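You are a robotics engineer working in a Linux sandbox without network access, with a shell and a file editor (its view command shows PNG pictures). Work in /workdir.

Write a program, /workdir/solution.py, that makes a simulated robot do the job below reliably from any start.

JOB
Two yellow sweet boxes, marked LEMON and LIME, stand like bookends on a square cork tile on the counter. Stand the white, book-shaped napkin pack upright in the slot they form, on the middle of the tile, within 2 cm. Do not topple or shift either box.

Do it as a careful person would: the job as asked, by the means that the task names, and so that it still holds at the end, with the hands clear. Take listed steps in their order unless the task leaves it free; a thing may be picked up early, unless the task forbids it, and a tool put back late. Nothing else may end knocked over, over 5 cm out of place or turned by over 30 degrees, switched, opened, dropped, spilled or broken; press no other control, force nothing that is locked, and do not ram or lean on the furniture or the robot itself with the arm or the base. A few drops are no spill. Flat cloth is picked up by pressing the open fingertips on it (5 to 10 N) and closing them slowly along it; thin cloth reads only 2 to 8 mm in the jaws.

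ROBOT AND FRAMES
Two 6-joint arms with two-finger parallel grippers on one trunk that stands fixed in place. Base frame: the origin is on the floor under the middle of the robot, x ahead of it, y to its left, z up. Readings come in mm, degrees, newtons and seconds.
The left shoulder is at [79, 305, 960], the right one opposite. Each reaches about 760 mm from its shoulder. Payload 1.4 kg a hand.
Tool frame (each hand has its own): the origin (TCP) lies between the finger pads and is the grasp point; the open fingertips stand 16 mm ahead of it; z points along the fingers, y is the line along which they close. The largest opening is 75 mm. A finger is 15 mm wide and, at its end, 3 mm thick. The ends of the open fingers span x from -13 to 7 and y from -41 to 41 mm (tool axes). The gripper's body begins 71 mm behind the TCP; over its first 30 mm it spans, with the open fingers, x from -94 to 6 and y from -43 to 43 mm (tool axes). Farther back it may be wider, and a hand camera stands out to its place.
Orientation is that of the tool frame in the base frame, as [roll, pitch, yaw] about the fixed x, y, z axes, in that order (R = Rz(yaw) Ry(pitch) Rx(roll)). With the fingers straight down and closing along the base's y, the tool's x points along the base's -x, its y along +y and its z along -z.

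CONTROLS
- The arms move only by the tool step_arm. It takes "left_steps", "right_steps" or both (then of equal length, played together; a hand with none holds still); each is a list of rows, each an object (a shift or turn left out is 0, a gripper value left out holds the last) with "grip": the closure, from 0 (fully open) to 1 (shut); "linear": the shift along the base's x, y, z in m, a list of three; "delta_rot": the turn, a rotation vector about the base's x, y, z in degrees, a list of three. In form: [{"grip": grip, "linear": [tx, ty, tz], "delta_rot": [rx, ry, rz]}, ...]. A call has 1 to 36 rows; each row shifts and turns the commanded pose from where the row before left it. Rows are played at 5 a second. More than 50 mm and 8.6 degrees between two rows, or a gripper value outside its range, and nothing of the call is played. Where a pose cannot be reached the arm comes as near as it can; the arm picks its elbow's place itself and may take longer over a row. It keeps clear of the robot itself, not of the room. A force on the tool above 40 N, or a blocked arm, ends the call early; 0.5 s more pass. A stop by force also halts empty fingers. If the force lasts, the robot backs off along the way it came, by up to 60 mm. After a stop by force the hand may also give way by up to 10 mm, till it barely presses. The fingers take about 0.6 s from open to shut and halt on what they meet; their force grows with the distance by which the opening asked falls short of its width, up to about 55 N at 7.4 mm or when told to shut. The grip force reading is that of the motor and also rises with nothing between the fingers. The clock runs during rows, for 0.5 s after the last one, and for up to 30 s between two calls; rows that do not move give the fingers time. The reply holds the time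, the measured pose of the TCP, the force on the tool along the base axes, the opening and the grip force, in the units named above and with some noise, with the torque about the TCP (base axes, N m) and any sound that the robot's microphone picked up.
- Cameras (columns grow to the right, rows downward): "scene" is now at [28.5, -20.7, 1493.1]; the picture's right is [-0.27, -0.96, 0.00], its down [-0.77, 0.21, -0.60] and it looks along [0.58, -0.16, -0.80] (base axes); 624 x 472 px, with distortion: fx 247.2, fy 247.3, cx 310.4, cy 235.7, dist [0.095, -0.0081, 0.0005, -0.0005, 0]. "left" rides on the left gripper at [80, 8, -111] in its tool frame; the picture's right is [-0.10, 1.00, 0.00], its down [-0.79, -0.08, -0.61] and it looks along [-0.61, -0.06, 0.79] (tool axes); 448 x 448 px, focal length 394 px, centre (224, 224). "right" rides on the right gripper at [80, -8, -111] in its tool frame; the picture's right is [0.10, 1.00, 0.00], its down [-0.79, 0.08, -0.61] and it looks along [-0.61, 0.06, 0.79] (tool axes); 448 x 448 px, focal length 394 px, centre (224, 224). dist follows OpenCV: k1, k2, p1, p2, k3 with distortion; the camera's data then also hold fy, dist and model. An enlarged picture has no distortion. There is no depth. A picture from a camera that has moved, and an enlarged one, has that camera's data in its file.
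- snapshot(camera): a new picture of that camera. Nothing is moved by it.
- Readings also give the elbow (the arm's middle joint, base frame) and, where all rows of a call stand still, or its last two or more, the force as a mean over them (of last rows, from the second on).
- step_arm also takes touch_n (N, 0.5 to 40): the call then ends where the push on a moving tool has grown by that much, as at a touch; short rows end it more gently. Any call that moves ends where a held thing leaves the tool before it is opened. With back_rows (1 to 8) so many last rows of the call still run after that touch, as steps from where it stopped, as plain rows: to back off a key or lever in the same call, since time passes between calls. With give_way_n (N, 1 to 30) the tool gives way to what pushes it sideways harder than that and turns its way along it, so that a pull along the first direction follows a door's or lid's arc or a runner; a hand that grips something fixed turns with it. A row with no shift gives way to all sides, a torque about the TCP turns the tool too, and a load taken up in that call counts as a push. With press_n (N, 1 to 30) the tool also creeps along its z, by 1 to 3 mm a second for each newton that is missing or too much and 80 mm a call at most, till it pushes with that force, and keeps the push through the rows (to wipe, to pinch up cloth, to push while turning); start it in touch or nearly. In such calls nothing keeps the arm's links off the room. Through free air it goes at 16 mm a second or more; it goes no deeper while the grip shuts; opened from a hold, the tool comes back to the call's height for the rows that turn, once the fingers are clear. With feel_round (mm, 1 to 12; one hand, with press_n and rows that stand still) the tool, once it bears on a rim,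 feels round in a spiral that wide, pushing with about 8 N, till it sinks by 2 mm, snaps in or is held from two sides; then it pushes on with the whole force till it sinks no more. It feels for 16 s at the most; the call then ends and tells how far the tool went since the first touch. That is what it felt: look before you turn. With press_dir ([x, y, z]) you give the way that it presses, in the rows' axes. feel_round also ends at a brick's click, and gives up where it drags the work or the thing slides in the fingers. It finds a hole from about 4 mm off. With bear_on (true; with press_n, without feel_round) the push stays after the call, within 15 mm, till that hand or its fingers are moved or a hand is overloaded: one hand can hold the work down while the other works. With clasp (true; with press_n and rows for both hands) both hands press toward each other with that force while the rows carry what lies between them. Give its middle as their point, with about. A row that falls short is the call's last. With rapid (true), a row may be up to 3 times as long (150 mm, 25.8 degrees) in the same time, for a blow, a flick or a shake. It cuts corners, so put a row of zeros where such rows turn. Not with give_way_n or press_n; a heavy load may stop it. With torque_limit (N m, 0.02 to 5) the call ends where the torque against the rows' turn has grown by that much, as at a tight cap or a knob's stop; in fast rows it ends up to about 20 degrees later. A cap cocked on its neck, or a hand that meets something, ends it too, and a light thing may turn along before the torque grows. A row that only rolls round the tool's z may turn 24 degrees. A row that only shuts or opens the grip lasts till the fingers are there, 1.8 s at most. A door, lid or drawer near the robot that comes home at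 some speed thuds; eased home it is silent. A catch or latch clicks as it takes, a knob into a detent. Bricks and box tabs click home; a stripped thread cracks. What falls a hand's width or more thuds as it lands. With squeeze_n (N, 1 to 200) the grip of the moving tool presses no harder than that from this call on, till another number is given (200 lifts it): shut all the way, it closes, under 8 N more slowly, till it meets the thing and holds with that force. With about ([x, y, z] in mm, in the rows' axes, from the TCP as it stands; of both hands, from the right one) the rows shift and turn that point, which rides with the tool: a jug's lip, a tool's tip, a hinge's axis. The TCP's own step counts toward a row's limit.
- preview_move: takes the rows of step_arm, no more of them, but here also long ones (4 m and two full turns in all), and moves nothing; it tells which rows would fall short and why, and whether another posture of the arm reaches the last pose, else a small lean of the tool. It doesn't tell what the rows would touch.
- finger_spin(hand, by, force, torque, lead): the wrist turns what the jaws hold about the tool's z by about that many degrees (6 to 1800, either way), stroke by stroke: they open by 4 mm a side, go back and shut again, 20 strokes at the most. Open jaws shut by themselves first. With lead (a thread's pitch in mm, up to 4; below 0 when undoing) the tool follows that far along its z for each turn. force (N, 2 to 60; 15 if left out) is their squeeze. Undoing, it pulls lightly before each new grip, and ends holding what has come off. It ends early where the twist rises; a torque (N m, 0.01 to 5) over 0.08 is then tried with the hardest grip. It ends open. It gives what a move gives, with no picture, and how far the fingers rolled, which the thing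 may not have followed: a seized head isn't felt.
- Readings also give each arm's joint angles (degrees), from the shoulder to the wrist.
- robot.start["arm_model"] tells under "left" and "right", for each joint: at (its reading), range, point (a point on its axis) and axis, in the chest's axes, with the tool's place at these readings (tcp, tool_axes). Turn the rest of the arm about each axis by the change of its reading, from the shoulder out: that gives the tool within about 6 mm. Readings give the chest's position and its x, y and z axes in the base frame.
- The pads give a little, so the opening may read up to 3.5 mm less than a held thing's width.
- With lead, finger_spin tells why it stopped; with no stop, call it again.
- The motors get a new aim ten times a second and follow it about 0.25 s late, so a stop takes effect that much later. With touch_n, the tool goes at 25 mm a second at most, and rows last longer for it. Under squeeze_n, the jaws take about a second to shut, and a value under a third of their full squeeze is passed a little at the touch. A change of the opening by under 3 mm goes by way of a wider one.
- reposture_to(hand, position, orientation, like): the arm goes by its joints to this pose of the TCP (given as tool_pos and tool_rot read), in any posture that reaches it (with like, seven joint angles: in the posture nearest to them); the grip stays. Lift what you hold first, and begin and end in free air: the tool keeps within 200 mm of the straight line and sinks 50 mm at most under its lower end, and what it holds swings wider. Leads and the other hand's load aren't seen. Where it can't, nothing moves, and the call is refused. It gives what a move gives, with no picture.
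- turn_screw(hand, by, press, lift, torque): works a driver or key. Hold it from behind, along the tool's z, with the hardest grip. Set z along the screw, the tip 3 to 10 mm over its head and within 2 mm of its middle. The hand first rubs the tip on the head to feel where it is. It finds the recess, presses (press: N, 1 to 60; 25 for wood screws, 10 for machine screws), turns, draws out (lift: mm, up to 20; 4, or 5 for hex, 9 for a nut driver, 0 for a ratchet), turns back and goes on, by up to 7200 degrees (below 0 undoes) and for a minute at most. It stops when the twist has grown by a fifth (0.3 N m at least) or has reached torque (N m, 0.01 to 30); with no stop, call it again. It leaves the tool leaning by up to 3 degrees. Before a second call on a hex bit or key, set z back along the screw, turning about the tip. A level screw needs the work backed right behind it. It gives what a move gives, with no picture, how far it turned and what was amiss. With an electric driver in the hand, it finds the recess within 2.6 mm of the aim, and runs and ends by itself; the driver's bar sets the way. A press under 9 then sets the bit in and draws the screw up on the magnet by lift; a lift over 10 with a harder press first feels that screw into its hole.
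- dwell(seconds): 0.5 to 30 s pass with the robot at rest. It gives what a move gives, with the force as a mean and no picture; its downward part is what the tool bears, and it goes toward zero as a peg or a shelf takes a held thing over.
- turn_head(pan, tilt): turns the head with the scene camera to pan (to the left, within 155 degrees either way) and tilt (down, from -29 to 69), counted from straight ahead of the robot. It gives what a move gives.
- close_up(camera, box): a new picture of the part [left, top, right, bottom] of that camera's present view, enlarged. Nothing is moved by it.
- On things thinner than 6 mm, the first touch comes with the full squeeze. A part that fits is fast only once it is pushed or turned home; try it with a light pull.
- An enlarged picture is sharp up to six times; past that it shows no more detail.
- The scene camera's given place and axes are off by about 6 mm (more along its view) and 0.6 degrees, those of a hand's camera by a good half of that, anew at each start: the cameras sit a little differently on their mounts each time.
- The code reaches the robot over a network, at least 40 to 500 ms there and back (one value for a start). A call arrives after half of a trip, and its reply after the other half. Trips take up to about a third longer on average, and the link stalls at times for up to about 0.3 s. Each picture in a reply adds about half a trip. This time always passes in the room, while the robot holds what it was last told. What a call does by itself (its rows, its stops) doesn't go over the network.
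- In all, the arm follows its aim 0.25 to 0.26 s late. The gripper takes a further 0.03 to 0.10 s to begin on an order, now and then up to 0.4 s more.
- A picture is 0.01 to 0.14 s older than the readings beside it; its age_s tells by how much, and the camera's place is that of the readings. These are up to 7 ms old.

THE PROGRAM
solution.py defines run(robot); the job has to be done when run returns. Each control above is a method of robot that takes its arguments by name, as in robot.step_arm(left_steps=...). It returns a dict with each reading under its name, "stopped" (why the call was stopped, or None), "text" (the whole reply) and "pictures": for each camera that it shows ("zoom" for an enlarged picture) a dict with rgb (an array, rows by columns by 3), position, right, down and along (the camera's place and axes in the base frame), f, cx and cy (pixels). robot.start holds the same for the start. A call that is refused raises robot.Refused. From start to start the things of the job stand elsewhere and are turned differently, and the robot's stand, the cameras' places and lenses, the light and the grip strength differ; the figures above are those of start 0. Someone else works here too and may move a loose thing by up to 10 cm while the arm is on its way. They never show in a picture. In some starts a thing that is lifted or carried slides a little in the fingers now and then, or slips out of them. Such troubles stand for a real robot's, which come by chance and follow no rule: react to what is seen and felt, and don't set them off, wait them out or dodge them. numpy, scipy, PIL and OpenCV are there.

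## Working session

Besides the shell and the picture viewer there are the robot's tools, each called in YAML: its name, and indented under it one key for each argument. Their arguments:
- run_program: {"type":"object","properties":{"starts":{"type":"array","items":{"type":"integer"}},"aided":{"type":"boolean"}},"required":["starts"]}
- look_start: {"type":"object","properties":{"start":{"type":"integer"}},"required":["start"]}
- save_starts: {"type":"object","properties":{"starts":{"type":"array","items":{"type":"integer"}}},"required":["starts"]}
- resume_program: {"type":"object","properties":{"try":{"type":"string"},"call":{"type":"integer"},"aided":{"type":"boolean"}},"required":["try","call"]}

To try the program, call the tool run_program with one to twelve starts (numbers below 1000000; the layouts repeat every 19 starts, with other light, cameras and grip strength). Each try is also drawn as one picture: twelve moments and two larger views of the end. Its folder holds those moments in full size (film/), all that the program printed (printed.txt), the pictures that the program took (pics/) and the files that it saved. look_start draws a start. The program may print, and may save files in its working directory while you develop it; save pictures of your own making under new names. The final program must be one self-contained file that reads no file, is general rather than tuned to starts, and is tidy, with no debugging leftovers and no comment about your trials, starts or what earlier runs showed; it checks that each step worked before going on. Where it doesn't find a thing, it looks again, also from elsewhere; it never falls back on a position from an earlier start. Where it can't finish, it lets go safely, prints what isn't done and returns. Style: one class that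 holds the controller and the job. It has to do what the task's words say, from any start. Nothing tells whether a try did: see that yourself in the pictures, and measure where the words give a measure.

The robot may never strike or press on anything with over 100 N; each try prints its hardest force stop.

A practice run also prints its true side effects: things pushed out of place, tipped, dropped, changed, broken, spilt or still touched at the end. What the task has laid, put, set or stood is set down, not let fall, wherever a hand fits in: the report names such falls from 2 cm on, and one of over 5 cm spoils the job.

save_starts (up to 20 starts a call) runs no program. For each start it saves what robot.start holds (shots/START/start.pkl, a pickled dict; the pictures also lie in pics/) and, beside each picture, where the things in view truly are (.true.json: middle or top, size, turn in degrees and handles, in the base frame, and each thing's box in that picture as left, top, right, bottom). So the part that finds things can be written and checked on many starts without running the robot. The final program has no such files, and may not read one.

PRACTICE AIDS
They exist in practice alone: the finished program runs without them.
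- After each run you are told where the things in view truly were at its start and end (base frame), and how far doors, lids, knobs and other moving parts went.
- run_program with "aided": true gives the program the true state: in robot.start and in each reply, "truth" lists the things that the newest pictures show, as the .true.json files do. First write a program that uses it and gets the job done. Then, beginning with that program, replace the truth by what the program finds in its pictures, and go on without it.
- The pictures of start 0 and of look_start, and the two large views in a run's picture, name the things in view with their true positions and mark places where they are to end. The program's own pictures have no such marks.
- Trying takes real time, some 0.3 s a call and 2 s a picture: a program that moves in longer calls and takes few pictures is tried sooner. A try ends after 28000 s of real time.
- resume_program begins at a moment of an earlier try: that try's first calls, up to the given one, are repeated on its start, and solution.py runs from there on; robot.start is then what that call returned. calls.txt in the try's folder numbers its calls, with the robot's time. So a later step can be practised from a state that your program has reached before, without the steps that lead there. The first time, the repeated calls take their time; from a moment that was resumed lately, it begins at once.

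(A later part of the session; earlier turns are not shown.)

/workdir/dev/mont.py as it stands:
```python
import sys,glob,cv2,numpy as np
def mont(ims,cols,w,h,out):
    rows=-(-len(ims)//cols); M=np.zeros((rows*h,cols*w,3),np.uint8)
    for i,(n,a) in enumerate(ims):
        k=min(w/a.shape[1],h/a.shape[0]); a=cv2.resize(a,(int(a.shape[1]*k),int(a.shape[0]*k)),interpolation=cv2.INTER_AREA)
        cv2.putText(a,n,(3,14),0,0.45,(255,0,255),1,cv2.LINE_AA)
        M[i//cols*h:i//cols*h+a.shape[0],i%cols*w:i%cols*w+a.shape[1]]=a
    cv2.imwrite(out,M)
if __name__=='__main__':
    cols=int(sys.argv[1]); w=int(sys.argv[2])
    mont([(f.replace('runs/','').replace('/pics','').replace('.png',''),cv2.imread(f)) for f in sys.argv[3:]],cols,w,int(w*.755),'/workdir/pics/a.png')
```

run_program:
  starts: [13,4,0,1,2,3,6,7,8,11,14,15]
  aided: true

```text
start 13: the program ran to its end; ended at 51 s after 35 calls; force stops 0; side effects: napkin pack tipped; napkin pack was dropped, not set down; napkin pack was let fall 6 cm into its place; picture: runs/004_start13/film.png
truly, at the start (base frame, mm): napkin pack middle [558.0, -9.0, 983.0], turned -180.0 degrees; cork tile magnet middle [557.0, -213.0, 922.0], turned -115.0 degrees; sweet box middle [593.0, -158.0, 965.0], turned 155.0 degrees; sweet box middle [531.0, -267.0, 965.0], turned 155.0 degrees; door release button middle [524.0, -446.0, 956.0], slid to -0.0 (shut 0.0, open 5.0); top kitchen chest drawer middle [644.0, 104.0, 784.0], slid to 0.0 (shut 0.0, open 455.0); corner cupboard door middle [454.0, -497.0, 512.0], turned to 0.0 degrees (shut 0.0, open 108.0)
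truly, at the end (base frame, mm): napkin pack middle [519.0, 81.0, 952.0], turned 19.0 degrees; cork tile magnet middle [557.0, -213.0, 922.0], turned -115.0 degrees; sweet box middle [593.0, -158.0, 965.0], turned 155.0 degrees; sweet box middle [531.0, -267.0, 965.0], turned 155.0 degrees; top kitchen chest drawer middle [644.0, 104.0, 784.0], slid to 0.0 (shut 0.0, open 455.0); mug middle [830.0, 35.0, 961.0], turned -30.0 degrees; oil dish middle [830.0, 210.0, 937.0], turned 180.0 degrees
truly, parts that move: door release button slides from 0 (shut) to 5 (open) mm: -0 at the start, -0 to -0 on the way, -0 at the end; top kitchen chest drawer slides from 0 (shut) to 455 (open) mm: 0 at the start, 0 to 0 on the way, 0 at the end; corner cupboard door turns from 0 (shut) to 108 (open) degrees: 0 at the start, 0 to 0 on the way, 0 at the end; melt key slides from 0 (shut) to 2 (open) mm: -0 at the start, -0 to -0 on the way, -0 at the end; veg key slides from 0 (shut) to 2 (open) mm: -0 at the start, -0 to -0 on the way, -0 at the end; pizza key slides from 0 (shut) to 2 (open) mm: -0 at the start, -0 to -0 on the way, -0 at the end; start key slides from 0 (shut) to 2 (open) mm: -0 at the start, -0 to -0 on the way, -0 at the end; plate key slides from 0 (shut) to 2 (open) mm: -0 at the start, -0 to -0 on the way, -0 at the end

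start 4: the program ran to its end; ended at 48 s after 35 calls; force stops 0; side effects: none; picture: runs/004_start4/film.png
truly, at the start (base frame, mm): napkin pack middle [512.0, 26.0, 983.0], turned -180.0 degrees; cork tile magnet middle [624.0, -196.0, 922.0], turned 131.0 degrees; sweet box middle [660.0, -251.0, 965.0], turned 41.0 degrees; sweet box middle [585.0, -150.0, 965.0], turned 41.0 degrees; melt key middle [453.0, -448.0, 1064.0], slid to -0.0 (shut 0.0, open 2.0); thirty second key middle [474.0, -448.0, 1050.0], slid to -0.0 (shut 0.0, open 2.0); veg key middle [453.0, -448.0, 1078.0], slid to -0.0 (shut 0.0, open 2.0); soften key middle [474.0, -448.0, 1064.0], slid to -0.0 (shut 0.0, open 2.0); ten second key middle [495.0, -448.0, 1050.0], slid to -0.0 (shut 0.0, open 2.0); pizza key middle [453.0, -448.0, 1092.0], slid to -0.0 (shut 0.0, open 2.0); plate key middle [474.0, -448.0, 1078.0], slid to -0.0 (shut 0.0, open 2.0); reheat key middle [495.0, -448.0, 1064.0], slid to -0.0 (shut 0.0, open 2.0); potato key middle [474.0, -448.0, 1092.0], slid to -0.0 (shut 0.0, open 2.0); drink key middle [495.0, -448.0, 1078.0], slid to -0.0 (shut 0.0, open 2.0); popcorn key middle [495.0, -448.0, 1092.0], slid to -0.0 (shut 0.0, open 2.0); corner cupboard door middle [404.0, -497.0, 512.0], turned to 0.0 degrees (shut 0.0, open 108.0)
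truly, at the end (base frame, mm): napkin pack middle [509.0, 103.0, 983.0], turned 176.0 degrees; cork tile magnet middle [624.0, -196.0, 922.0], turned 131.0 degrees; sweet box middle [660.0, -251.0, 965.0], turned 41.0 degrees; sweet box middle [585.0, -150.0, 965.0], turned 41.0 degrees; top kitchen chest drawer middle [594.0, 104.0, 784.0], slid to 0.0 (shut 0.0, open 455.0); mug middle [780.0, 35.0, 961.0], turned -30.0 degrees; oil dish middle [780.0, 210.0, 937.0], turned 180.0 degrees; coconut oil lid middle [770.0, 350.0, 991.0], turned -90.0 degrees; coconut oil jar middle [770.0, 350.0, 954.0], turned -90.0 degrees
truly, parts that move: melt key slides from 0 (shut) to 2 (open) mm: -0 at the start, -0 to -0 on the way, -0 at the end; thirty second key slides from 0 (shut) to 2 (open) mm: -0 at the start, -0 to -0 on the way, -0 at the end; veg key slides from 0 (shut) to 2 (open) mm: -0 at the start, -0 to -0 on the way, -0 at the end; soften key slides from 0 (shut) to 2 (open) mm: -0 at the start, -0 to -0 on the way, -0 at the end; ten second key slides from 0 (shut) to 2 (open) mm: -0 at the start, -0 to -0 on the way, -0 at the end; pizza key slides from 0 (shut) to 2 (open) mm: -0 at the start, -0 to -0 on the way, -0 at the end; plate key slides from 0 (shut) to 2 (open) mm: -0 at the start, -0 to -0 on the way, -0 at the end; reheat key slides from 0 (shut) to 2 (open) mm: -0 at the start, -0 to -0 on the way, -0 at the end

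start 0: the program ran to its end; ended at 51 s after 35 calls; force stops 0; side effects: none; picture: runs/004_start0/film.png
truly, at the start (base frame, mm): napkin pack middle [434.0, 139.0, 983.0], turned -180.0 degrees; cork tile magnet middle [465.0, -178.0, 922.0], turned 50.0 degrees; sweet box middle [416.0, -222.0, 965.0], turned -40.0 degrees; sweet box middle [504.0, -132.0, 965.0], turned -40.0 degrees; melt key middle [453.0, -448.0, 1064.0], slid to -0.0 (shut 0.0, open 2.0); veg key middle [453.0, -448.0, 1078.0], slid to -0.0 (shut 0.0, open 2.0); pizza key middle [453.0, -448.0, 1092.0], slid to -0.0 (shut 0.0, open 2.0); corner cupboard door middle [404.0, -497.0, 512.0], turned to 0.0 degrees (shut 0.0, open 108.0); top kitchen chest drawer middle [594.0, 104.0, 784.0], slid to 0.0 (shut 0.0, open 455.0); microwave middle [659.0, -619.0, 1049.0], turned -180.0 degrees; microwave door middle [700.0, -461.0, 1055.0], turned to -0.0 degrees (shut 0.0, open 100.0)
truly, at the end (base frame, mm): napkin pack middle [441.0, 222.0, 983.0], turned -179.0 degrees; cork tile magnet middle [465.0, -178.0, 922.0], turned 50.0 degrees; sweet box middle [416.0, -222.0, 965.0], turned -40.0 degrees; sweet box middle [504.0, -132.0, 965.0], turned -40.0 degrees; one minute key middle [453.0, -448.0, 1050.0], slid to -0.0 (shut 0.0, open 2.0); three key middle [452.0, -448.0, 1030.0], slid to -0.0 (shut 0.0, open 2.0); melt key middle [453.0, -448.0, 1064.0], slid to -0.0 (shut 0.0, open 2.0); six key middle [452.0, -448.0, 1016.0], slid to -0.0 (shut 0.0, open 2.0); veg key middle [453.0, -448.0, 1078.0], slid to -0.0 (shut 0.0, open 2.0); nine key middle [452.0, -448.0, 1000.0], slid to -0.0 (shut 0.0, open 2.0); pizza key middle [453.0, -448.0, 1092.0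], slid to -0.0 (shut 0.0, open 2.0); start key middle [452.0, -448.0, 985.0], slid to -0.0 (shut 0.0, open 2.0); thirty second key middle [474.0, -448.0, 1050.0], slid to -0.0 (shut 0.0, open 2.0); two key middle [474.0, -448.0, 1030.0], slid to -0.0 (shut 0.0, open 2.0); soften key middle [474.0, -448.0, 1064.0], slid to -0.0 (shut 0.0, open 2.0); five key middle [473.0, -448.0, 1016.0], slid to -0.0 (shut 0.0, open 2.0)
truly, parts that move: melt key slides from 0 (shut) to 2 (open) mm: -0 at the start, -0 to -0 on the way, -0 at the end; veg key slides from 0 (shut) to 2 (open) mm: -0 at the start, -0 to -0 on the way, -0 at the end; pizza key slides from 0 (shut) to 2 (open) mm: -0 at the start, -0 to -0 on the way, -0 at the end; corner cupboard door turns from 0 (shut) to 108 (open) degrees: 0 at the start, 0 to 0 on the way, 0 at the end; top kitchen chest drawer slides from 0 (shut) to 455 (open) mm: 0 at the start, 0 to 0 on the way, 0 at the end; microwave door turns from 0 (shut) to 100 (open) degrees: -0 at the start, -0 to -0 on the way, -0 at the end; one minute key slides from 0 (shut) to 2 (open) mm: -0 at the start, -0 to -0 on the way, -0 at the end; start key slides from 0 (shut) to 2 (open) mm: -0 at the start, -0 to -0 on the way, -0 at the end

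start 1: the program ran to its end; ended at 45 s after 35 calls; force stops 0; side effects: none; picture: runs/004_start1/film.png
truly, at the start (base frame, mm): napkin pack middle [521.0, 122.0, 983.0], turned -180.0 degrees; cork tile magnet middle [413.0, -195.0, 922.0], turned -118.0 degrees; sweet box middle [451.0, -142.0, 965.0], turned 152.0 degrees; sweet box middle [385.0, -248.0, 965.0], turned 152.0 degrees; veg key middle [403.0, -448.0, 1078.0], slid to -0.0 (shut 0.0, open 2.0); start key middle [402.0, -448.0, 985.0], slid to -0.0 (shut 0.0, open 2.0); pizza key middle [403.0, -448.0, 1092.0], slid to -0.0 (shut 0.0, open 2.0); potato key middle [424.0, -448.0, 1092.0], slid to -0.0 (shut 0.0, open 2.0); door release button middle [424.0, -446.0, 956.0], slid to -0.0 (shut 0.0, open 5.0); microwave middle [609.0, -619.0, 1049.0], turned -180.0 degrees; top kitchen chest drawer middle [544.0, 104.0, 784.0], slid to 0.0 (shut 0.0, open 455.0); microwave door middle [650.0, -461.0, 1055.0], turned to -0.0 degrees (shut 0.0, open 100.0); coconut oil lid middle [720.0, 350.0, 991.0], turned -90.0 degrees; coconut oil jar middle [720.0, 350.0, 954.0], turned -90.0 degrees; oil dish middle [730.0, 210.0, 937.0], turned 180.0 degrees; glass turntable middle [648.0, -625.0, 959.0], turned to 0.0 degrees (shut 0.0, open 360.0)
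truly, at the end (base frame, mm): napkin pack middle [521.0, 201.0, 983.0], turned -179.0 degrees; cork tile magnet middle [413.0, -195.0, 922.0], turned -118.0 degrees; sweet box middle [451.0, -142.0, 965.0], turned 152.0 degrees; sweet box middle [385.0, -248.0, 965.0], turned 152.0 degrees; one minute key middle [403.0, -448.0, 1050.0], slid to -0.0 (shut 0.0, open 2.0); melt key middle [403.0, -448.0, 1064.0], slid to -0.0 (shut 0.0, open 2.0); three key middle [402.0, -448.0, 1030.0], slid to -0.0 (shut 0.0, open 2.0); veg key middle [403.0, -448.0, 1078.0], slid to -0.0 (shut 0.0, open 2.0); six key middle [402.0, -448.0, 1016.0], slid to -0.0 (shut 0.0, open 2.0); pizza key middle [403.0, -448.0, 1092.0], slid to -0.0 (shut 0.0, open 2.0); nine key middle [402.0, -448.0, 1000.0], slid to -0.0 (shut 0.0, open 2.0); start key middle [402.0, -448.0, 985.0], slid to -0.0 (shut 0.0, open 2.0); thirty second key middle [424.0, -448.0, 1050.0], slid to -0.0 (shut 0.0, open 2.0); soften key middle [424.0, -448.0, 1064.0], slid to -0.0 (shut 0.0, open 2.0); two key middle [424.0, -448.0, 1030.0], slid to -0.0 (shut 0.0, open 2.0); plate key middle [424.0, -448.0, 1078.0], slid to -0.0 (shut 0.0, open 2.0)
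truly, parts that move: veg key slides from 0 (shut) to 2 (open) mm: -0 at the start, -0 to -0 on the way, -0 at the end; start key slides from 0 (shut) to 2 (open) mm: -0 at the start, -0 to -0 on the way, -0 at the end; pizza key slides from 0 (shut) to 2 (open) mm: -0 at the start, -0 to -0 on the way, -0 at the end; potato key slides from 0 (shut) to 2 (open) mm: -0 at the start, -0 to -0 on the way, -0 at the end; door release button slides from 0 (shut) to 5 (open) mm: -0 at the start, -0 to -0 on the way, -0 at the end; top kitchen chest drawer slides from 0 (shut) to 455 (open) mm: 0 at the start, 0 to 0 on the way, 0 at the end; microwave door turns from 0 (shut) to 100 (open) degrees: -0 at the start, -0 to -0 on the way, -0 at the end; glass turntable turns from 0 (shut) to 360 (open) degrees: 0 at the start, 0 to 0 on the way, 0 at the end

start 2: the program ran to its end; ended at 47 s after 35 calls; force stops 0; side effects: none; picture: runs/004_start2/film.png
truly, at the start (base frame, mm): napkin pack middle [527.0, 189.0, 983.0], turned -180.0 degrees; cork tile magnet middle [451.0, -189.0, 922.0], turned -98.0 degrees; sweet box middle [469.0, -126.0, 965.0], turned 172.0 degrees; sweet box middle [442.0, -248.0, 965.0], turned 172.0 degrees; one minute key middle [453.0, -398.0, 1050.0], slid to -0.0 (shut 0.0, open 2.0); melt key middle [453.0, -398.0, 1064.0], slid to -0.0 (shut 0.0, open 2.0); veg key middle [453.0, -398.0, 1078.0], slid to -0.0 (shut 0.0, open 2.0); start key middle [452.0, -398.0, 985.0], slid to -0.0 (shut 0.0, open 2.0); pizza key middle [453.0, -398.0, 1092.0], slid to -0.0 (shut 0.0, open 2.0); thirty second key middle [474.0, -398.0, 1050.0], slid to -0.0 (shut 0.0, open 2.0); soften key middle [474.0, -398.0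, 1064.0], slid to -0.0 (shut 0.0, open 2.0); plate key middle [474.0, -398.0, 1078.0], slid to -0.0 (shut 0.0, open 2.0); potato key middle [474.0, -398.0, 1092.0], slid to -0.0 (shut 0.0, open 2.0); door release button middle [474.0, -396.0, 956.0], slid to -0.0 (shut 0.0, open 5.0); ten second key middle [495.0, -398.0, 1050.0], slid to -0.0 (shut 0.0, open 2.0); reheat key middle [495.0, -398.0, 1064.0], slid to -0.0 (shut 0.0, open 2.0)
truly, at the end (base frame, mm): napkin pack middle [539.0, 265.0, 983.0], turned -178.0 degrees; cork tile magnet middle [451.0, -189.0, 922.0], turned -98.0 degrees; sweet box middle [469.0, -126.0, 965.0], turned 172.0 degrees; sweet box middle [442.0, -248.0, 965.0], turned 172.0 degrees; one minute key middle [453.0, -398.0, 1050.0], slid to -0.0 (shut 0.0, open 2.0); three key middle [452.0, -398.0, 1030.0], slid to -0.0 (shut 0.0, open 2.0); melt key middle [453.0, -398.0, 1064.0], slid to -0.0 (shut 0.0, open 2.0); six key middle [452.0, -398.0, 1016.0], slid to -0.0 (shut 0.0, open 2.0); veg key middle [453.0, -398.0, 1078.0], slid to -0.0 (shut 0.0, open 2.0); pizza key middle [453.0, -398.0, 1092.0], slid to -0.0 (shut 0.0, open 2.0); nine key middle [452.0, -398.0, 1000.0], slid to -0.0 (shut 0.0, open 2.0); start key middle [452.0, -398.0, 985.0], slid to -0.0 (shut 0.0, open 2.0); thirty second key middle [474.0, -398.0, 1050.0], slid to -0.0 (shut 0.0, open 2.0); two key middle [474.0, -398.0, 1030.0], slid to -0.0 (shut 0.0, open 2.0); soften key middle [474.0, -398.0, 1064.0], slid to -0.0 (shut 0.0, open 2.0); five key middle [473.0, -398.0, 1016.0], slid to -0.0 (shut 0.0, open 2.0)
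truly, parts that move: one minute key slides from 0 (shut) to 2 (open) mm: -0 at the start, -0 to -0 on the way, -0 at the end; melt key slides from 0 (shut) to 2 (open) mm: -0 at the start, -0 to -0 on the way, -0 at the end; veg key slides from 0 (shut) to 2 (open) mm: -0 at the start, -0 to -0 on the way, -0 at the end; start key slides from 0 (shut) to 2 (open) mm: -0 at the start, -0 to -0 on the way, -0 at the end; pizza key slides from 0 (shut) to 2 (open) mm: -0 at the start, -0 to -0 on the way, -0 at the end; thirty second key slides from 0 (shut) to 2 (open) mm: -0 at the start, -0 to -0 on the way, -0 at the end; soften key slides from 0 (shut) to 2 (open) mm: -0 at the start, -0 to -0 on the way, -0 at the end; plate key slides from 0 (shut) to 2 (open) mm: -0 at the start, -0 to -0 on the way, -0 at the end

start 3: the program ran to its end; ended at 50 s after 35 calls; force stops 0; side effects: none; picture: runs/004_start3/film.png
truly, at the start (base frame, mm): napkin pack middle [506.0, 115.0, 983.0], turned -180.0 degrees; cork tile magnet middle [501.0, -273.0, 922.0], turned -27.0 degrees; sweet box middle [447.0, -236.0, 965.0], turned -117.0 degrees; sweet box middle [554.0, -300.0, 965.0], turned -117.0 degrees; three key middle [402.0, -498.0, 1030.0], slid to -0.0 (shut 0.0, open 2.0); one minute key middle [403.0, -498.0, 1050.0], slid to -0.0 (shut 0.0, open 2.0); melt key middle [403.0, -498.0, 1064.0], slid to -0.0 (shut 0.0, open 2.0); veg key middle [403.0, -498.0, 1078.0], slid to -0.0 (shut 0.0, open 2.0); start key middle [402.0, -498.0, 985.0], slid to -0.0 (shut 0.0, open 2.0); pizza key middle [403.0, -498.0, 1092.0], slid to -0.0 (shut 0.0, open 2.0); thirty second key middle [424.0, -498.0, 1050.0], slid to -0.0 (shut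 0.0, open 2.0); soften key middle [424.0, -498.0, 1064.0], slid to -0.0 (shut 0.0, open 2.0); plate key middle [424.0, -498.0, 1078.0], slid to -0.0 (shut 0.0, open 2.0); potato key middle [424.0, -498.0, 1092.0], slid to -0.0 (shut 0.0, open 2.0); door release button middle [424.0, -496.0, 956.0], slid to -0.0 (shut 0.0, open 5.0); ten second key middle [445.0, -498.0, 1050.0], slid to -0.0 (shut 0.0, open 2.0)
truly, at the end (base frame, mm): napkin pack middle [508.0, 194.0, 983.0], turned 180.0 degrees; cork tile magnet middle [501.0, -273.0, 922.0], turned -27.0 degrees; sweet box middle [447.0, -236.0, 965.0], turned -117.0 degrees; sweet box middle [554.0, -300.0, 965.0], turned -117.0 degrees; one minute key middle [403.0, -498.0, 1050.0], slid to -0.0 (shut 0.0, open 2.0); melt key middle [403.0, -498.0, 1064.0], slid to -0.0 (shut 0.0, open 2.0); veg key middle [403.0, -498.0, 1078.0], slid to -0.0 (shut 0.0, open 2.0); pizza key middle [403.0, -498.0, 1092.0], slid to -0.0 (shut 0.0, open 2.0); start key middle [402.0, -498.0, 985.0], slid to -0.0 (shut 0.0, open 2.0); thirty second key middle [424.0, -498.0, 1050.0], slid to -0.0 (shut 0.0, open 2.0); soften key middle [424.0, -498.0, 1064.0], slid to -0.0 (shut 0.0, open 2.0); plate key middle [424.0, -498.0, 1078.0], slid to -0.0 (shut 0.0, open 2.0); potato key middle [424.0, -498.0, 1092.0], slid to -0.0 (shut 0.0, open 2.0); ten second key middle [445.0, -498.0, 1050.0], slid to -0.0 (shut 0.0, open 2.0); door release button middle [424.0, -496.0, 956.0], slid to -0.0 (shut 0.0, open 5.0); one key middle [445.0, -498.0, 1030.0], slid to -0.0 (shut 0.0, open 2.0)
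truly, parts that move: three key slides from 0 (shut) to 2 (open) mm: -0 at the start, -0 to -0 on the way, -0 at the end; one minute key slides from 0 (shut) to 2 (open) mm: -0 at the start, -0 to -0 on the way, -0 at the end; melt key slides from 0 (shut) to 2 (open) mm: -0 at the start, -0 to -0 on the way, -0 at the end; veg key slides from 0 (shut) to 2 (open) mm: -0 at the start, -0 to -0 on the way, -0 at the end; start key slides from 0 (shut) to 2 (open) mm: -0 at the start, -0 to -0 on the way, -0 at the end; pizza key slides from 0 (shut) to 2 (open) mm: -0 at the start, -0 to -0 on the way, -0 at the end; thirty second key slides from 0 (shut) to 2 (open) mm: -0 at the start, -0 to -0 on the way, -0 at the end; soften key slides from 0 (shut) to 2 (open) mm: -0 at the start, -0 to -0 on the way, -0 at the end

start 6: the program ran to its end; ended at 49 s after 35 calls; force stops 0; side effects: none; picture: runs/004_start6/film.png
truly, at the start (base frame, mm): napkin pack middle [534.0, 263.0, 983.0], turned -180.0 degrees; cork tile magnet middle [563.0, -84.0, 922.0], turned 140.0 degrees; sweet box middle [607.0, -133.0, 965.0], turned 50.0 degrees; sweet box middle [517.0, -45.0, 965.0], turned 50.0 degrees; one minute key middle [453.0, -398.0, 1050.0], slid to -0.0 (shut 0.0, open 2.0); melt key middle [453.0, -398.0, 1064.0], slid to -0.0 (shut 0.0, open 2.0); veg key middle [453.0, -398.0, 1078.0], slid to -0.0 (shut 0.0, open 2.0); start key middle [452.0, -398.0, 985.0], slid to -0.0 (shut 0.0, open 2.0); pizza key middle [453.0, -398.0, 1092.0], slid to -0.0 (shut 0.0, open 2.0); thirty second key middle [474.0, -398.0, 1050.0], slid to -0.0 (shut 0.0, open 2.0); soften key middle [474.0, -398.0, 1064.0], slid to -0.0 (shut 0.0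, open 2.0); plate key middle [474.0, -398.0, 1078.0], slid to -0.0 (shut 0.0, open 2.0); potato key middle [474.0, -398.0, 1092.0], slid to -0.0 (shut 0.0, open 2.0); door release button middle [474.0, -396.0, 956.0], slid to -0.0 (shut 0.0, open 5.0); ten second key middle [495.0, -398.0, 1050.0], slid to -0.0 (shut 0.0, open 2.0); reheat key middle [495.0, -398.0, 1064.0], slid to -0.0 (shut 0.0, open 2.0)
truly, at the end (base frame, mm): napkin pack middle [538.0, 342.0, 983.0], turned -180.0 degrees; cork tile magnet middle [563.0, -84.0, 922.0], turned 140.0 degrees; sweet box middle [607.0, -133.0, 965.0], turned 50.0 degrees; sweet box middle [517.0, -45.0, 965.0], turned 50.0 degrees; one minute key middle [453.0, -398.0, 1050.0], slid to -0.0 (shut 0.0, open 2.0); three key middle [452.0, -398.0, 1030.0], slid to -0.0 (shut 0.0, open 2.0); melt key middle [453.0, -398.0, 1064.0], slid to -0.0 (shut 0.0, open 2.0); six key middle [452.0, -398.0, 1016.0], slid to -0.0 (shut 0.0, open 2.0); veg key middle [453.0, -398.0, 1078.0], slid to -0.0 (shut 0.0, open 2.0); nine key middle [452.0, -398.0, 1000.0], slid to -0.0 (shut 0.0, open 2.0); pizza key middle [453.0, -398.0, 1092.0], slid to -0.0 (shut 0.0, open 2.0); start key middle [452.0, -398.0, 985.0], slid to -0.0 (shut 0.0, open 2.0); thirty second key middle [474.0, -398.0, 1050.0], slid to -0.0 (shut 0.0, open 2.0); two key middle [474.0, -398.0, 1030.0], slid to -0.0 (shut 0.0, open 2.0); soften key middle [474.0, -398.0, 1064.0], slid to -0.0 (shut 0.0, open 2.0); five key middle [473.0, -398.0, 1016.0], slid to -0.0 (shut 0.0, open 2.0)
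truly, parts that move: one minute key slides from 0 (shut) to 2 (open) mm: -0 at the start, -0 to -0 on the way, -0 at the end; melt key slides from 0 (shut) to 2 (open) mm: -0 at the start, -0 to -0 on the way, -0 at the end; veg key slides from 0 (shut) to 2 (open) mm: -0 at the start, -0 to -0 on the way, -0 at the end; start key slides from 0 (shut) to 2 (open) mm: -0 at the start, -0 to -0 on the way, -0 at the end; pizza key slides from 0 (shut) to 2 (open) mm: -0 at the start, -0 to -0 on the way, -0 at the end; thirty second key slides from 0 (shut) to 2 (open) mm: -0 at the start, -0 to -0 on the way, -0 at the end; soften key slides from 0 (shut) to 2 (open) mm: -0 at the start, -0 to -0 on the way, -0 at the end; plate key slides from 0 (shut) to 2 (open) mm: -0 at the start, -0 to -0 on the way, -0 at the end

start 7: the program ran to its end; ended at 48 s after 35 calls; force stops 0; side effects: none; picture: runs/004_start7/film.png
truly, at the start (base frame, mm): napkin pack middle [531.0, 301.0, 983.0], turned -180.0 degrees; cork tile magnet middle [480.0, -93.0, 922.0], turned 118.0 degrees; sweet box middle [503.0, -155.0, 965.0], turned 28.0 degrees; sweet box middle [452.0, -40.0, 965.0], turned 28.0 degrees; door release button middle [474.0, -446.0, 956.0], slid to -0.0 (shut 0.0, open 5.0); melt key middle [453.0, -448.0, 1064.0], slid to -0.0 (shut 0.0, open 2.0); thirty second key middle [474.0, -448.0, 1050.0], slid to -0.0 (shut 0.0, open 2.0); veg key middle [453.0, -448.0, 1078.0], slid to -0.0 (shut 0.0, open 2.0); soften key middle [474.0, -448.0, 1064.0], slid to -0.0 (shut 0.0, open 2.0); ten second key middle [495.0, -448.0, 1050.0], slid to -0.0 (shut 0.0, open 2.0); pizza key middle [453.0, -448.0, 1092.0], slid to -0.0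 (shut 0.0, open 2.0); plate key middle [474.0, -448.0, 1078.0], slid to -0.0 (shut 0.0, open 2.0); reheat key middle [495.0, -448.0, 1064.0], slid to -0.0 (shut 0.0, open 2.0); potato key middle [474.0, -448.0, 1092.0], slid to -0.0 (shut 0.0, open 2.0); drink key middle [495.0, -448.0, 1078.0], slid to -0.0 (shut 0.0, open 2.0); popcorn key middle [495.0, -448.0, 1092.0], slid to -0.0 (shut 0.0, open 2.0)
truly, at the end (base frame, mm): napkin pack middle [532.0, 379.0, 983.0], turned 180.0 degrees; cork tile magnet middle [480.0, -93.0, 922.0], turned 118.0 degrees; sweet box middle [503.0, -155.0, 965.0], turned 28.0 degrees; sweet box middle [452.0, -40.0, 965.0], turned 28.0 degrees; one minute key middle [453.0, -448.0, 1050.0], slid to -0.0 (shut 0.0, open 2.0); melt key middle [453.0, -448.0, 1064.0], slid to -0.0 (shut 0.0, open 2.0); three key middle [452.0, -448.0, 1030.0], slid to -0.0 (shut 0.0, open 2.0); veg key middle [453.0, -448.0, 1078.0], slid to -0.0 (shut 0.0, open 2.0); six key middle [452.0, -448.0, 1016.0], slid to -0.0 (shut 0.0, open 2.0); pizza key middle [453.0, -448.0, 1092.0], slid to -0.0 (shut 0.0, open 2.0); nine key middle [452.0, -448.0, 1000.0], slid to -0.0 (shut 0.0, open 2.0); start key middle [452.0, -448.0, 985.0], slid to -0.0 (shut 0.0, open 2.0); thirty second key middle [474.0, -448.0, 1050.0], slid to -0.0 (shut 0.0, open 2.0); soften key middle [474.0, -448.0, 1064.0], slid to -0.0 (shut 0.0, open 2.0); two key middle [474.0, -448.0, 1030.0], slid to -0.0 (shut 0.0, open 2.0); plate key middle [474.0, -448.0, 1078.0], slid to -0.0 (shut 0.0, open 2.0)
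truly, parts that move: door release button slides from 0 (shut) to 5 (open) mm: -0 at the start, -0 to -0 on the way, -0 at the end; melt key slides from 0 (shut) to 2 (open) mm: -0 at the start, -0 to -0 on the way, -0 at the end; thirty second key slides from 0 (shut) to 2 (open) mm: -0 at the start, -0 to -0 on the way, -0 at the end; veg key slides from 0 (shut) to 2 (open) mm: -0 at the start, -0 to -0 on the way, -0 at the end; soften key slides from 0 (shut) to 2 (open) mm: -0 at the start, -0 to -0 on the way, -0 at the end; ten second key slides from 0 (shut) to 2 (open) mm: -0 at the start, -0 to -0 on the way, -0 at the end; pizza key slides from 0 (shut) to 2 (open) mm: -0 at the start, -0 to -0 on the way, -0 at the end; plate key slides from 0 (shut) to 2 (open) mm: -0 at the start, -0 to -0 on the way, -0 at the end

start 8: the program ran to its end; ended at 53 s after 35 calls; force stops 0; side effects: none; picture: runs/004_start8/film.png
truly, at the start (base frame, mm): napkin pack middle [593.0, 106.0, 983.0], turned -180.0 degrees; cork tile magnet middle [653.0, -49.0, 922.0], turned -145.0 degrees; sweet box middle [711.0, -19.0, 965.0], turned 125.0 degrees; sweet box middle [604.0, -84.0, 965.0], turned 125.0 degrees; one minute key middle [453.0, -348.0, 1050.0], slid to -0.0 (shut 0.0, open 2.0); melt key middle [453.0, -348.0, 1064.0], slid to -0.0 (shut 0.0, open 2.0); veg key middle [453.0, -348.0, 1078.0], slid to -0.0 (shut 0.0, open 2.0); start key middle [452.0, -348.0, 985.0], slid to -0.0 (shut 0.0, open 2.0); pizza key middle [453.0, -348.0, 1092.0], slid to -0.0 (shut 0.0, open 2.0); thirty second key middle [474.0, -348.0, 1050.0], slid to -0.0 (shut 0.0, open 2.0); soften key middle [474.0, -348.0, 1064.0], slid to -0.0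 (shut 0.0, open 2.0); plate key middle [474.0, -348.0, 1078.0], slid to -0.0 (shut 0.0, open 2.0); potato key middle [474.0, -348.0, 1092.0], slid to -0.0 (shut 0.0, open 2.0); door release button middle [474.0, -346.0, 956.0], slid to -0.0 (shut 0.0, open 5.0); ten second key middle [495.0, -348.0, 1050.0], slid to -0.0 (shut 0.0, open 2.0); reheat key middle [495.0, -348.0, 1064.0], slid to -0.0 (shut 0.0, open 2.0)
truly, at the end (base frame, mm): napkin pack middle [592.0, 189.0, 983.0], turned -179.0 degrees; cork tile magnet middle [653.0, -49.0, 922.0], turned -145.0 degrees; sweet box middle [711.0, -19.0, 965.0], turned 125.0 degrees; sweet box middle [604.0, -84.0, 965.0], turned 125.0 degrees; one minute key middle [453.0, -348.0, 1050.0], slid to -0.0 (shut 0.0, open 2.0); melt key middle [453.0, -348.0, 1064.0], slid to -0.0 (shut 0.0, open 2.0); three key middle [452.0, -348.0, 1030.0], slid to -0.0 (shut 0.0, open 2.0); veg key middle [453.0, -348.0, 1078.0], slid to -0.0 (shut 0.0, open 2.0); six key middle [452.0, -348.0, 1016.0], slid to -0.0 (shut 0.0, open 2.0); pizza key middle [453.0, -348.0, 1092.0], slid to -0.0 (shut 0.0, open 2.0); nine key middle [452.0, -348.0, 1000.0], slid to -0.0 (shut 0.0, open 2.0); start key middle [452.0, -348.0, 985.0], slid to -0.0 (shut 0.0, open 2.0); thirty second key middle [474.0, -348.0, 1050.0], slid to -0.0 (shut 0.0, open 2.0); soften key middle [474.0, -348.0, 1064.0], slid to -0.0 (shut 0.0, open 2.0); plate key middle [474.0, -348.0, 1078.0], slid to -0.0 (shut 0.0, open 2.0); potato key middle [474.0, -348.0, 1092.0], slid to -0.0 (shut 0.0, open 2.0)
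truly, parts that move: one minute key slides from 0 (shut) to 2 (open) mm: -0 at the start, -0 to -0 on the way, -0 at the end; melt key slides from 0 (shut) to 2 (open) mm: -0 at the start, -0 to -0 on the way, -0 at the end; veg key slides from 0 (shut) to 2 (open) mm: -0 at the start, -0 to -0 on the way, -0 at the end; start key slides from 0 (shut) to 2 (open) mm: -0 at the start, -0 to -0 on the way, -0 at the end; pizza key slides from 0 (shut) to 2 (open) mm: -0 at the start, -0 to -0 on the way, -0 at the end; thirty second key slides from 0 (shut) to 2 (open) mm: -0 at the start, -0 to -0 on the way, -0 at the end; soften key slides from 0 (shut) to 2 (open) mm: -0 at the start, -0 to -0 on the way, -0 at the end; plate key slides from 0 (shut) to 2 (open) mm: -0 at the start, -0 to -0 on the way, -0 at the end

start 11: the program ran to its end; ended at 56 s after 35 calls; force stops 0; side effects: none; picture: runs/004_start11/film.png
truly, at the start (base frame, mm): napkin pack middle [442.0, 6.0, 983.0], turned -180.0 degrees; cork tile magnet middle [458.0, -237.0, 922.0], turned -109.0 degrees; sweet box middle [487.0, -178.0, 965.0], turned 161.0 degrees; sweet box middle [438.0, -294.0, 965.0], turned 161.0 degrees; door release button middle [474.0, -446.0, 956.0], slid to -0.0 (shut 0.0, open 5.0); melt key middle [453.0, -448.0, 1064.0], slid to -0.0 (shut 0.0, open 2.0); thirty second key middle [474.0, -448.0, 1050.0], slid to -0.0 (shut 0.0, open 2.0); veg key middle [453.0, -448.0, 1078.0], slid to -0.0 (shut 0.0, open 2.0); soften key middle [474.0, -448.0, 1064.0], slid to -0.0 (shut 0.0, open 2.0); ten second key middle [495.0, -448.0, 1050.0], slid to -0.0 (shut 0.0, open 2.0); pizza key middle [453.0, -448.0, 1092.0], slid to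 -0.0 (shut 0.0, open 2.0); plate key middle [474.0, -448.0, 1078.0], slid to -0.0 (shut 0.0, open 2.0); reheat key middle [495.0, -448.0, 1064.0], slid to -0.0 (shut 0.0, open 2.0); potato key middle [474.0, -448.0, 1092.0], slid to -0.0 (shut 0.0, open 2.0); drink key middle [495.0, -448.0, 1078.0], slid to -0.0 (shut 0.0, open 2.0); popcorn key middle [495.0, -448.0, 1092.0], slid to -0.0 (shut 0.0, open 2.0)
truly, at the end (base frame, mm): napkin pack middle [447.0, 90.0, 983.0], turned 180.0 degrees; cork tile magnet middle [458.0, -237.0, 922.0], turned -109.0 degrees; sweet box middle [487.0, -178.0, 965.0], turned 161.0 degrees; sweet box middle [438.0, -294.0, 965.0], turned 161.0 degrees; top kitchen chest drawer middle [594.0, 104.0, 784.0], slid to 0.0 (shut 0.0, open 455.0); mug middle [780.0, 35.0, 961.0], turned -30.0 degrees
truly, parts that move: door release button slides from 0 (shut) to 5 (open) mm: -0 at the start, -0 to -0 on the way, -0 at the end; melt key slides from 0 (shut) to 2 (open) mm: -0 at the start, -0 to -0 on the way, -0 at the end; thirty second key slides from 0 (shut) to 2 (open) mm: -0 at the start, -0 to -0 on the way, -0 at the end; veg key slides from 0 (shut) to 2 (open) mm: -0 at the start, -0 to -0 on the way, -0 at the end; soften key slides from 0 (shut) to 2 (open) mm: -0 at the start, -0 to -0 on the way, -0 at the end; ten second key slides from 0 (shut) to 2 (open) mm: -0 at the start, -0 to -0 on the way, -0 at the end; pizza key slides from 0 (shut) to 2 (open) mm: -0 at the start, -0 to -0 on the way, -0 at the end; plate key slides from 0 (shut) to 2 (open) mm: -0 at the start, -0 to -0 on the way, -0 at the end

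start 14: the program ran to its end; ended at 44 s after 35 calls; force stops 0; side effects: none; picture: runs/004_start14/film.png
truly, at the start (base frame, mm): napkin pack middle [460.0, 288.0, 983.0], turned -180.0 degrees; cork tile magnet middle [403.0, -108.0, 922.0], turned 110.0 degrees; sweet box middle [417.0, -172.0, 965.0], turned 20.0 degrees; sweet box middle [383.0, -52.0, 965.0], turned 20.0 degrees; three key middle [402.0, -498.0, 1030.0], slid to -0.0 (shut 0.0, open 2.0); one minute key middle [403.0, -498.0, 1050.0], slid to -0.0 (shut 0.0, open 2.0); melt key middle [403.0, -498.0, 1064.0], slid to -0.0 (shut 0.0, open 2.0); nine key middle [402.0, -498.0, 1000.0], slid to -0.0 (shut 0.0, open 2.0); veg key middle [403.0, -498.0, 1078.0], slid to -0.0 (shut 0.0, open 2.0); start key middle [402.0, -498.0, 985.0], slid to -0.0 (shut 0.0, open 2.0); pizza key middle [403.0, -498.0, 1092.0], slid to -0.0 (shut 0.0, open 2.0); two key middle [424.0, -498.0, 1030.0], slid to -0.0 (shut 0.0, open 2.0); thirty second key middle [424.0, -498.0, 1050.0], slid to -0.0 (shut 0.0, open 2.0); five key middle [423.0, -498.0, 1016.0], slid to -0.0 (shut 0.0, open 2.0); soften key middle [424.0, -498.0, 1064.0], slid to -0.0 (shut 0.0, open 2.0); eight key middle [423.0, -498.0, 1000.0], slid to -0.0 (shut 0.0, open 2.0)
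truly, at the end (base frame, mm): napkin pack middle [442.0, 362.0, 983.0], turned -175.0 degrees; cork tile magnet middle [403.0, -108.0, 922.0], turned 110.0 degrees; sweet box middle [417.0, -172.0, 965.0], turned 20.0 degrees; sweet box middle [383.0, -52.0, 965.0], turned 20.0 degrees; one minute key middle [403.0, -498.0, 1050.0], slid to -0.0 (shut 0.0, open 2.0); melt key middle [403.0, -498.0, 1064.0], slid to -0.0 (shut 0.0, open 2.0); three key middle [402.0, -498.0, 1030.0], slid to -0.0 (shut 0.0, open 2.0); veg key middle [403.0, -498.0, 1078.0], slid to -0.0 (shut 0.0, open 2.0); six key middle [402.0, -498.0, 1016.0], slid to -0.0 (shut 0.0, open 2.0); pizza key middle [403.0, -498.0, 1092.0], slid to -0.0 (shut 0.0, open 2.0); nine key middle [402.0, -498.0, 1000.0], slid to -0.0 (shut 0.0, open 2.0); start key middle [402.0, -498.0, 985.0], slid to -0.0 (shut 0.0, open 2.0); thirty second key middle [424.0, -498.0, 1050.0], slid to -0.0 (shut 0.0, open 2.0); soften key middle [424.0, -498.0, 1064.0], slid to -0.0 (shut 0.0, open 2.0); two key middle [424.0, -498.0, 1030.0], slid to -0.0 (shut 0.0, open 2.0); plate key middle [424.0, -498.0, 1078.0], slid to -0.0 (shut 0.0, open 2.0)
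truly, parts that move: three key slides from 0 (shut) to 2 (open) mm: -0 at the start, -0 to -0 on the way, -0 at the end; one minute key slides from 0 (shut) to 2 (open) mm: -0 at the start, -0 to -0 on the way, -0 at the end; melt key slides from 0 (shut) to 2 (open) mm: -0 at the start, -0 to -0 on the way, -0 at the end; nine key slides from 0 (shut) to 2 (open) mm: -0 at the start, -0 to -0 on the way, -0 at the end; veg key slides from 0 (shut) to 2 (open) mm: -0 at the start, -0 to -0 on the way, -0 at the end; start key slides from 0 (shut) to 2 (open) mm: -0 at the start, -0 to -0 on the way, -0 at the end; pizza key slides from 0 (shut) to 2 (open) mm: -0 at the start, -0 to -0 on the way, -0 at the end; two key slides from 0 (shut) to 2 (open) mm: -0 at the start, -0 to -0 on the way, -0 at the end

start 15: the program ran to its end; ended at 32 s after 26 calls; force stops 0; side effects: none; picture: runs/004_start15/film.png
truly, at the start (base frame, mm): napkin pack middle [495.0, 8.0, 983.0], turned -180.0 degrees; cork tile magnet middle [668.0, -344.0, 922.0], turned -8.0 degrees; sweet box middle [605.0, -327.0, 965.0], turned -98.0 degrees; sweet box middle [727.0, -352.0, 965.0], turned -98.0 degrees; veg key middle [453.0, -448.0, 1078.0], slid to -0.0 (shut 0.0, open 2.0); soften key middle [474.0, -448.0, 1064.0], slid to -0.0 (shut 0.0, open 2.0); ten second key middle [495.0, -448.0, 1050.0], slid to -0.0 (shut 0.0, open 2.0); pizza key middle [453.0, -448.0, 1092.0], slid to -0.0 (shut 0.0, open 2.0); plate key middle [474.0, -448.0, 1078.0], slid to -0.0 (shut 0.0, open 2.0); potato key middle [474.0, -448.0, 1092.0], slid to -0.0 (shut 0.0, open 2.0); drink key middle [495.0, -448.0, 1078.0], slid to -0.0 (shut 0.0, open 2.0);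 popcorn key middle [495.0, -448.0, 1092.0], slid to -0.0 (shut 0.0, open 2.0); top kitchen chest drawer middle [594.0, 104.0, 784.0], slid to 0.0 (shut 0.0, open 455.0); corner cupboard door middle [404.0, -497.0, 512.0], turned to 0.0 degrees (shut 0.0, open 108.0); second kitchen chest drawer middle [594.0, 104.0, 640.0], slid to 0.0 (shut 0.0, open 455.0); microwave middle [659.0, -619.0, 1049.0], turned -180.0 degrees
truly, at the end (base frame, mm): napkin pack middle [568.0, -11.0, 983.0], turned 142.0 degrees; cork tile magnet middle [668.0, -344.0, 922.0], turned -8.0 degrees; sweet box middle [605.0, -327.0, 965.0], turned -98.0 degrees; sweet box middle [727.0, -352.0, 965.0], turned -98.0 degrees; top kitchen chest drawer middle [594.0, 104.0, 784.0], slid to 0.0 (shut 0.0, open 455.0); mug middle [780.0, 35.0, 961.0], turned -30.0 degrees; oil dish middle [780.0, 210.0, 937.0], turned 180.0 degrees
truly, parts that move: veg key slides from 0 (shut) to 2 (open) mm: -0 at the start, -0 to -0 on the way, -0 at the end; soften key slides from 0 (shut) to 2 (open) mm: -0 at the start, -0 to -0 on the way, -0 at the end; ten second key slides from 0 (shut) to 2 (open) mm: -0 at the start, -0 to -0 on the way, -0 at the end; pizza key slides from 0 (shut) to 2 (open) mm: -0 at the start, -0 to -0 on the way, -0 at the end; plate key slides from 0 (shut) to 2 (open) mm: -0 at the start, -0 to -0 on the way, -0 at the end; potato key slides from 0 (shut) to 2 (open) mm: -0 at the start, -0 to -0 on the way, -0 at the end; drink key slides from 0 (shut) to 2 (open) mm: -0 at the start, -0 to -0 on the way, -0 at the end; popcorn key slides from 0 (shut) to 2 (open) mm: -0 at the start, -0 to -0 on the way, -0 at the end
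```

```bash
cd /workdir; for d in runs/004_*; do echo $d $(grep '^pack' $d/out.txt) $(grep 'truth pre' $d/out.txt | cut -c14-45); grep '  T' $d/out.txt | sed 's/[][,]/ /g' | awk '{printf "%s/%s/%s ", int($5), $7,$8}'; echo; done
```

```text
runs/004_start0 pack [434. 139. 983.] [([434.0, 139.0, 983.0], -180.0,
-19/3/914.0 -20/5/941.0 -20/4/944.0 -21/4/943.0 -20/4/946.0 -19/4/948.0 -20/4/945.0 -21/4/946.0 -20/4/948.0 -19/4/948.0 -20/4/946.0 -21/4/945.0 -21/2/914.0 -21/0/914.0 -45/0/914.0 
runs/004_start1 pack [521. 122. 983.] [([521.0, 122.0, 983.0], -180.0,
-20/0/914.0 -20/3/934.0 -21/3/939.0 -21/3/938.0 -20/3/943.0 -20/2/945.0 -20/3/940.0 -20/3/938.0 -20/3/943.0 -20/3/945.0 -20/3/939.0 -20/3/938.0 -19/1/914.0 -23/0/914.0 -43/0/914.0 
runs/004_start11 pack [442. 6. 983.] [([442.0, 6.0, 983.0], -180.0, 0
-19/0/914.0 -20/3/938.0 -21/2/947.0 -21/2/948.0 -21/2/941.0 -20/2/942.0 -20/2/948.0 -21/2/947.0 -21/2/942.0 -20/2/943.0 -21/2/947.0 -21/2/947.0 -21/0/914.0 -21/0/914.0 -37/0/914.0 
runs/004_start13 pack [558. -9. 983.] [([558.0, -9.0, 983.0], -180.0,
-22/1/914.0 -23/1/944.0 -23/2/946.0 -24/2/945.0 -24/2/937.0 -23/2/936.0 -23/2/944.0 -24/2/944.0 -24/2/933.0 -23/2/935.0 -23/2/945.0 -24/2/945.0 -24/2/942.0 -84/90/914.0 -102/90/914.0 
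runs/004_start14 pack [460. 288. 983.] [([460.0, 288.0, 983.0], -180.0,
-17/0/914.0 -17/2/943.0 -17/2/945.0 -17/1/950.0 -18/2/948.0 -17/2/950.0 -17/2/950.0 -18/1/949.0 -18/2/949.0 -17/2/949.0 -18/2/949.0 -18/2/947.0 -18/3/925.0 -32/0/914.0 -64/0/914.0 
runs/004_start15 pack [495. 8. 983.] [([495.0, 8.0, 983.0], -180.0, 0
-22/0/914.0 -53/0/914.0 -65/0/914.0 -67/0/914.0 -68/0/914.0 -82/0/914.0 
runs/004_start2 pack [527. 189. 983.] [([527.0, 189.0, 983.0], -180.0,
-15/0/914.0 -46/1/918.0 -45/1/918.0 -44/1/918.0 -44/1/921.0 -45/0/922.0 -45/1/919.0 -45/1/919.0 -45/1/921.0 -45/0/924.0 -45/1/918.0 -44/1/918.0 -43/3/914.0 -45/0/914.0 -67/0/914.0 
runs/004_start3 pack [506. 115. 983.] [([506.0, 115.0, 983.0], -180.0,
-16/0/914.0 -17/2/939.0 -17/2/945.0 -16/2/947.0 -16/2/944.0 -16/1/949.0 -17/2/946.0 -16/2/947.0 -17/2/943.0 -17/1/950.0 -17/2/944.0 -17/2/945.0 -16/1/914.0 -18/0/914.0 -40/0/914.0 
runs/004_start4 pack [512. 26. 983.] [([512.0, 26.0, 983.0], -180.0,
-19/0/914.0 -36/2/919.0 -36/1/932.0 -36/0/934.0 -37/1/925.0 -41/1/919.0 -40/0/927.0 -41/0/929.0 -42/1/917.0 -41/1/918.0 -41/1/927.0 -41/0/927.0 -41/1/917.0 -51/0/914.0 -69/0/914.0 
runs/004_start6 pack [534. 263. 983.] [([534.0, 263.0, 983.0], -180.0,
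-16/1/914.0 -16/2/939.0 -16/2/941.0 -17/2/942.0 -17/2/943.0 -16/2/945.0 -16/2/944.0 -17/2/945.0 -16/2/944.0 -16/2/945.0 -16/2/944.0 -17/2/945.0 -16/0/914.0 -18/0/914.0 -41/0/914.0 
runs/004_start7 pack [531. 301. 983.] [([531.0, 301.0, 983.0], -180.0,
-16/0/914.0 -18/2/938.0 -17/2/942.0 -16/1/947.0 -17/2/945.0 -17/2/945.0 -17/2/945.0 -17/1/947.0 -17/2/945.0 -17/2/945.0 -17/2/945.0 -17/1/947.0 -17/1/914.0 -22/0/914.0 -40/0/914.0 
runs/004_start8 pack [593. 106. 983.] [([593.0, 106.0, 983.0], -180.0,
-21/3/914.0 -26/7/924.0 -25/7/928.0 -26/6/928.0 -25/6/941.0 -24/6/940.0 -26/7/927.0 -26/6/929.0 -25/6/940.0 -25/6/942.0 -26/7/928.0 -26/6/928.0 -25/5/914.0 -26/0/914.0 -48/0/914.0 
```

```bash
cd /workdir; tail -n 13 runs/004_start15/out.txt | cut -c1-190; echo; grep -h '^down' runs/004_*/out.txt | cut -c1-125; grep -h '^grip' runs/004_*/out.txt | awk '{printf "%s/%s ",$2,$3}'
python - <<'E'
import sys,glob,pickle,cv2
sys.path.insert(0,'dev')
from mont import mont
ims=[]
for d in sorted(glob.glob('runs/004_*')):
    L=pickle.load(open(d+'/log.pkl','rb'))
    for tag,r,st in L:
        for k,p in r['pictures'].items():
            if k in('left','right') and tag in('pre','pre2','lift'): ims.append((d[14:]+tag,p['rgb'][::-1,::-1,::-1].copy()))
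mont(ims,6,230,230,'pics/a.png')
E
```

```text
at [ 495.    8. 1002.] err [-2.3  0.5  2. ] [ 0.4 -0.3 -0.2] F [-5.45, -5.28, -1.96] w 75.1 0.2 None [] []
grip 0.0 37.8 [-2.1  1.1  3.2]
  T 23.2 [ 71.1 -16.1 -22.2] 138.0 0 [914.0, 1052.0] 0.0
lift [ 495.    8. 1045.] err [-0.8  0.9 -8.6] [-0.6  0.6 -0.1] F [-0.97, -0.85, -3.15] w 0.0 38.5 None [] []
  T 25.1 [ 69.8 -15.9 -53.4] 138.0 0 [914.0, 1052.0] 0.0
carry [ 495.   48. 1045.] err [-0.4 -1.6  3.3] [0.1 0.  0.4] F [-3.71, -5.88, -3.27] w 0.0 38.9 None [] []
  T 26.8 [ 72.4 -51.4 -65.3] 136.0 0 [914.0, 1052.0] 0.0
down [495.  48. 990.] err [-0.8 -1.9 60.7] [ 0.  -0.   0.4] F [-3.9, -5.1, -2.5] w 0.0 38.5 stopped in row 3 (right hand): the force on the tool changed by as much as was asked; the commande
  T 28.0 [ 72.8 -51.1 -67.7] 136.0 0 [914.0, 1052.0] 0.0
grip 74.7 0.1 [0.1 0.  0.3]
  T 29.6 [ 73.7 -57.1 -68. ] 142.0 0 [914.0, 1052.0] 74.7
out [ 394.2   46.1 1070.7] err [ 2.4  4.  -5.2] [-0.4  0.2 -0. ] F [3.07, 5.65, 2.48] w 74.7 0.0 None [] []
  T 32.0 [171.4 -61.1 -82.5] 142.0 0 [914.0, 1052.0] 74.7

down [434. 219. 990.] err [ 0.8 -1.  15.2] [-0.5 -0.5  0.2] F [-0.8, -0.7, -1.4] w 48.3 53.3 stopped in row 13 (left hand): t
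down [521. 202. 990.] err [-1.3 -1.  13.7] [-0.   0.4  0. ] F [-0.4, 0.5, -0.5] w 47.6 59.2 stopped in row 12 (left hand): th
down [442.  86. 990.] err [ 0.2  0.2 14.7] [ 0.2 -0.1  0.1] F [1.1, 1.2, 0.6] w 47.3 50.7 stopped in row 14 (right hand): the
down [558.  71. 990.] err [-3.6 -4.3 46.6] [-1.2  1.9  0.8] F [-0.7, -1.1, -0.3] w 48.3 57.3 stopped in row 2 (right hand): t
down [460. 368. 990.] err [-9.7 -2.3 25.1] [-0.8  3.   0.4] F [-1.1, -1.5, -2.3] w 48.6 58.2 stopped in row 7 (left hand): th
down [495.  48. 990.] err [-0.8 -1.9 60.7] [ 0.  -0.   0.4] F [-3.9, -5.1, -2.5] w 0.0 38.5 stopped in row 3 (right hand): th
down [527. 269. 990.] err [ 4.4 -1.5 38.8] [ 0.2 -1.3  0.1] F [-1.3, 0.1, -1.6] w 47.8 51.5 stopped in row 8 (left hand): the
down [506. 195. 990.] err [-2.5 -0.7  9.3] [-0.   0.8  0.1] F [-0.9, 0.6, 0.3] w 47.5 49.1 stopped in row 13 (left hand): the
down [512. 106. 990.] err [-3.  -3.1 38.7] [-1.8  1.6  0.7] F [-2.2, -4.2, -3.1] w 47.6 52.0 stopped in row 4 (right hand): t
down [534. 343. 990.] err [-0.4 -1.1  9.5] [-0.5  0.3  0.1] F [1.0, 0.1, -0.4] w 47.3 54.0 stopped in row 13 (left hand): the
down [531. 381. 990.] err [-1.7 -0.8 10.3] [-0.5  0.9  0.1] F [0.1, -0.1, 1.1] w 47.2 57.8 stopped in row 12 (left hand): the
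down [593. 186. 990.] err [-2.3 -0.5 20.9] [-0.   0.4  0.1] F [-0.8, 0.3, -0.2] w 47.4 54.9 stopped in row 10 (left hand): th
48.4/54.4 75.0/0.0 47.8/59.7 74.8/0.1 47.3/50.9 74.5/0.0 48.4/57.5 75.1/0.1 48.4/59.3 75.0/0.0 0.0/37.8 74.7/0.1 48.2/52.8 74.7/0.0 47.5/49.7 74.7/0.1 47.6/53.0 75.2/0.0 47.3/53.9 75.1/0.1 47.2/58.0 74.9/0.1 47.8/56.6 75.2/0.0 
```

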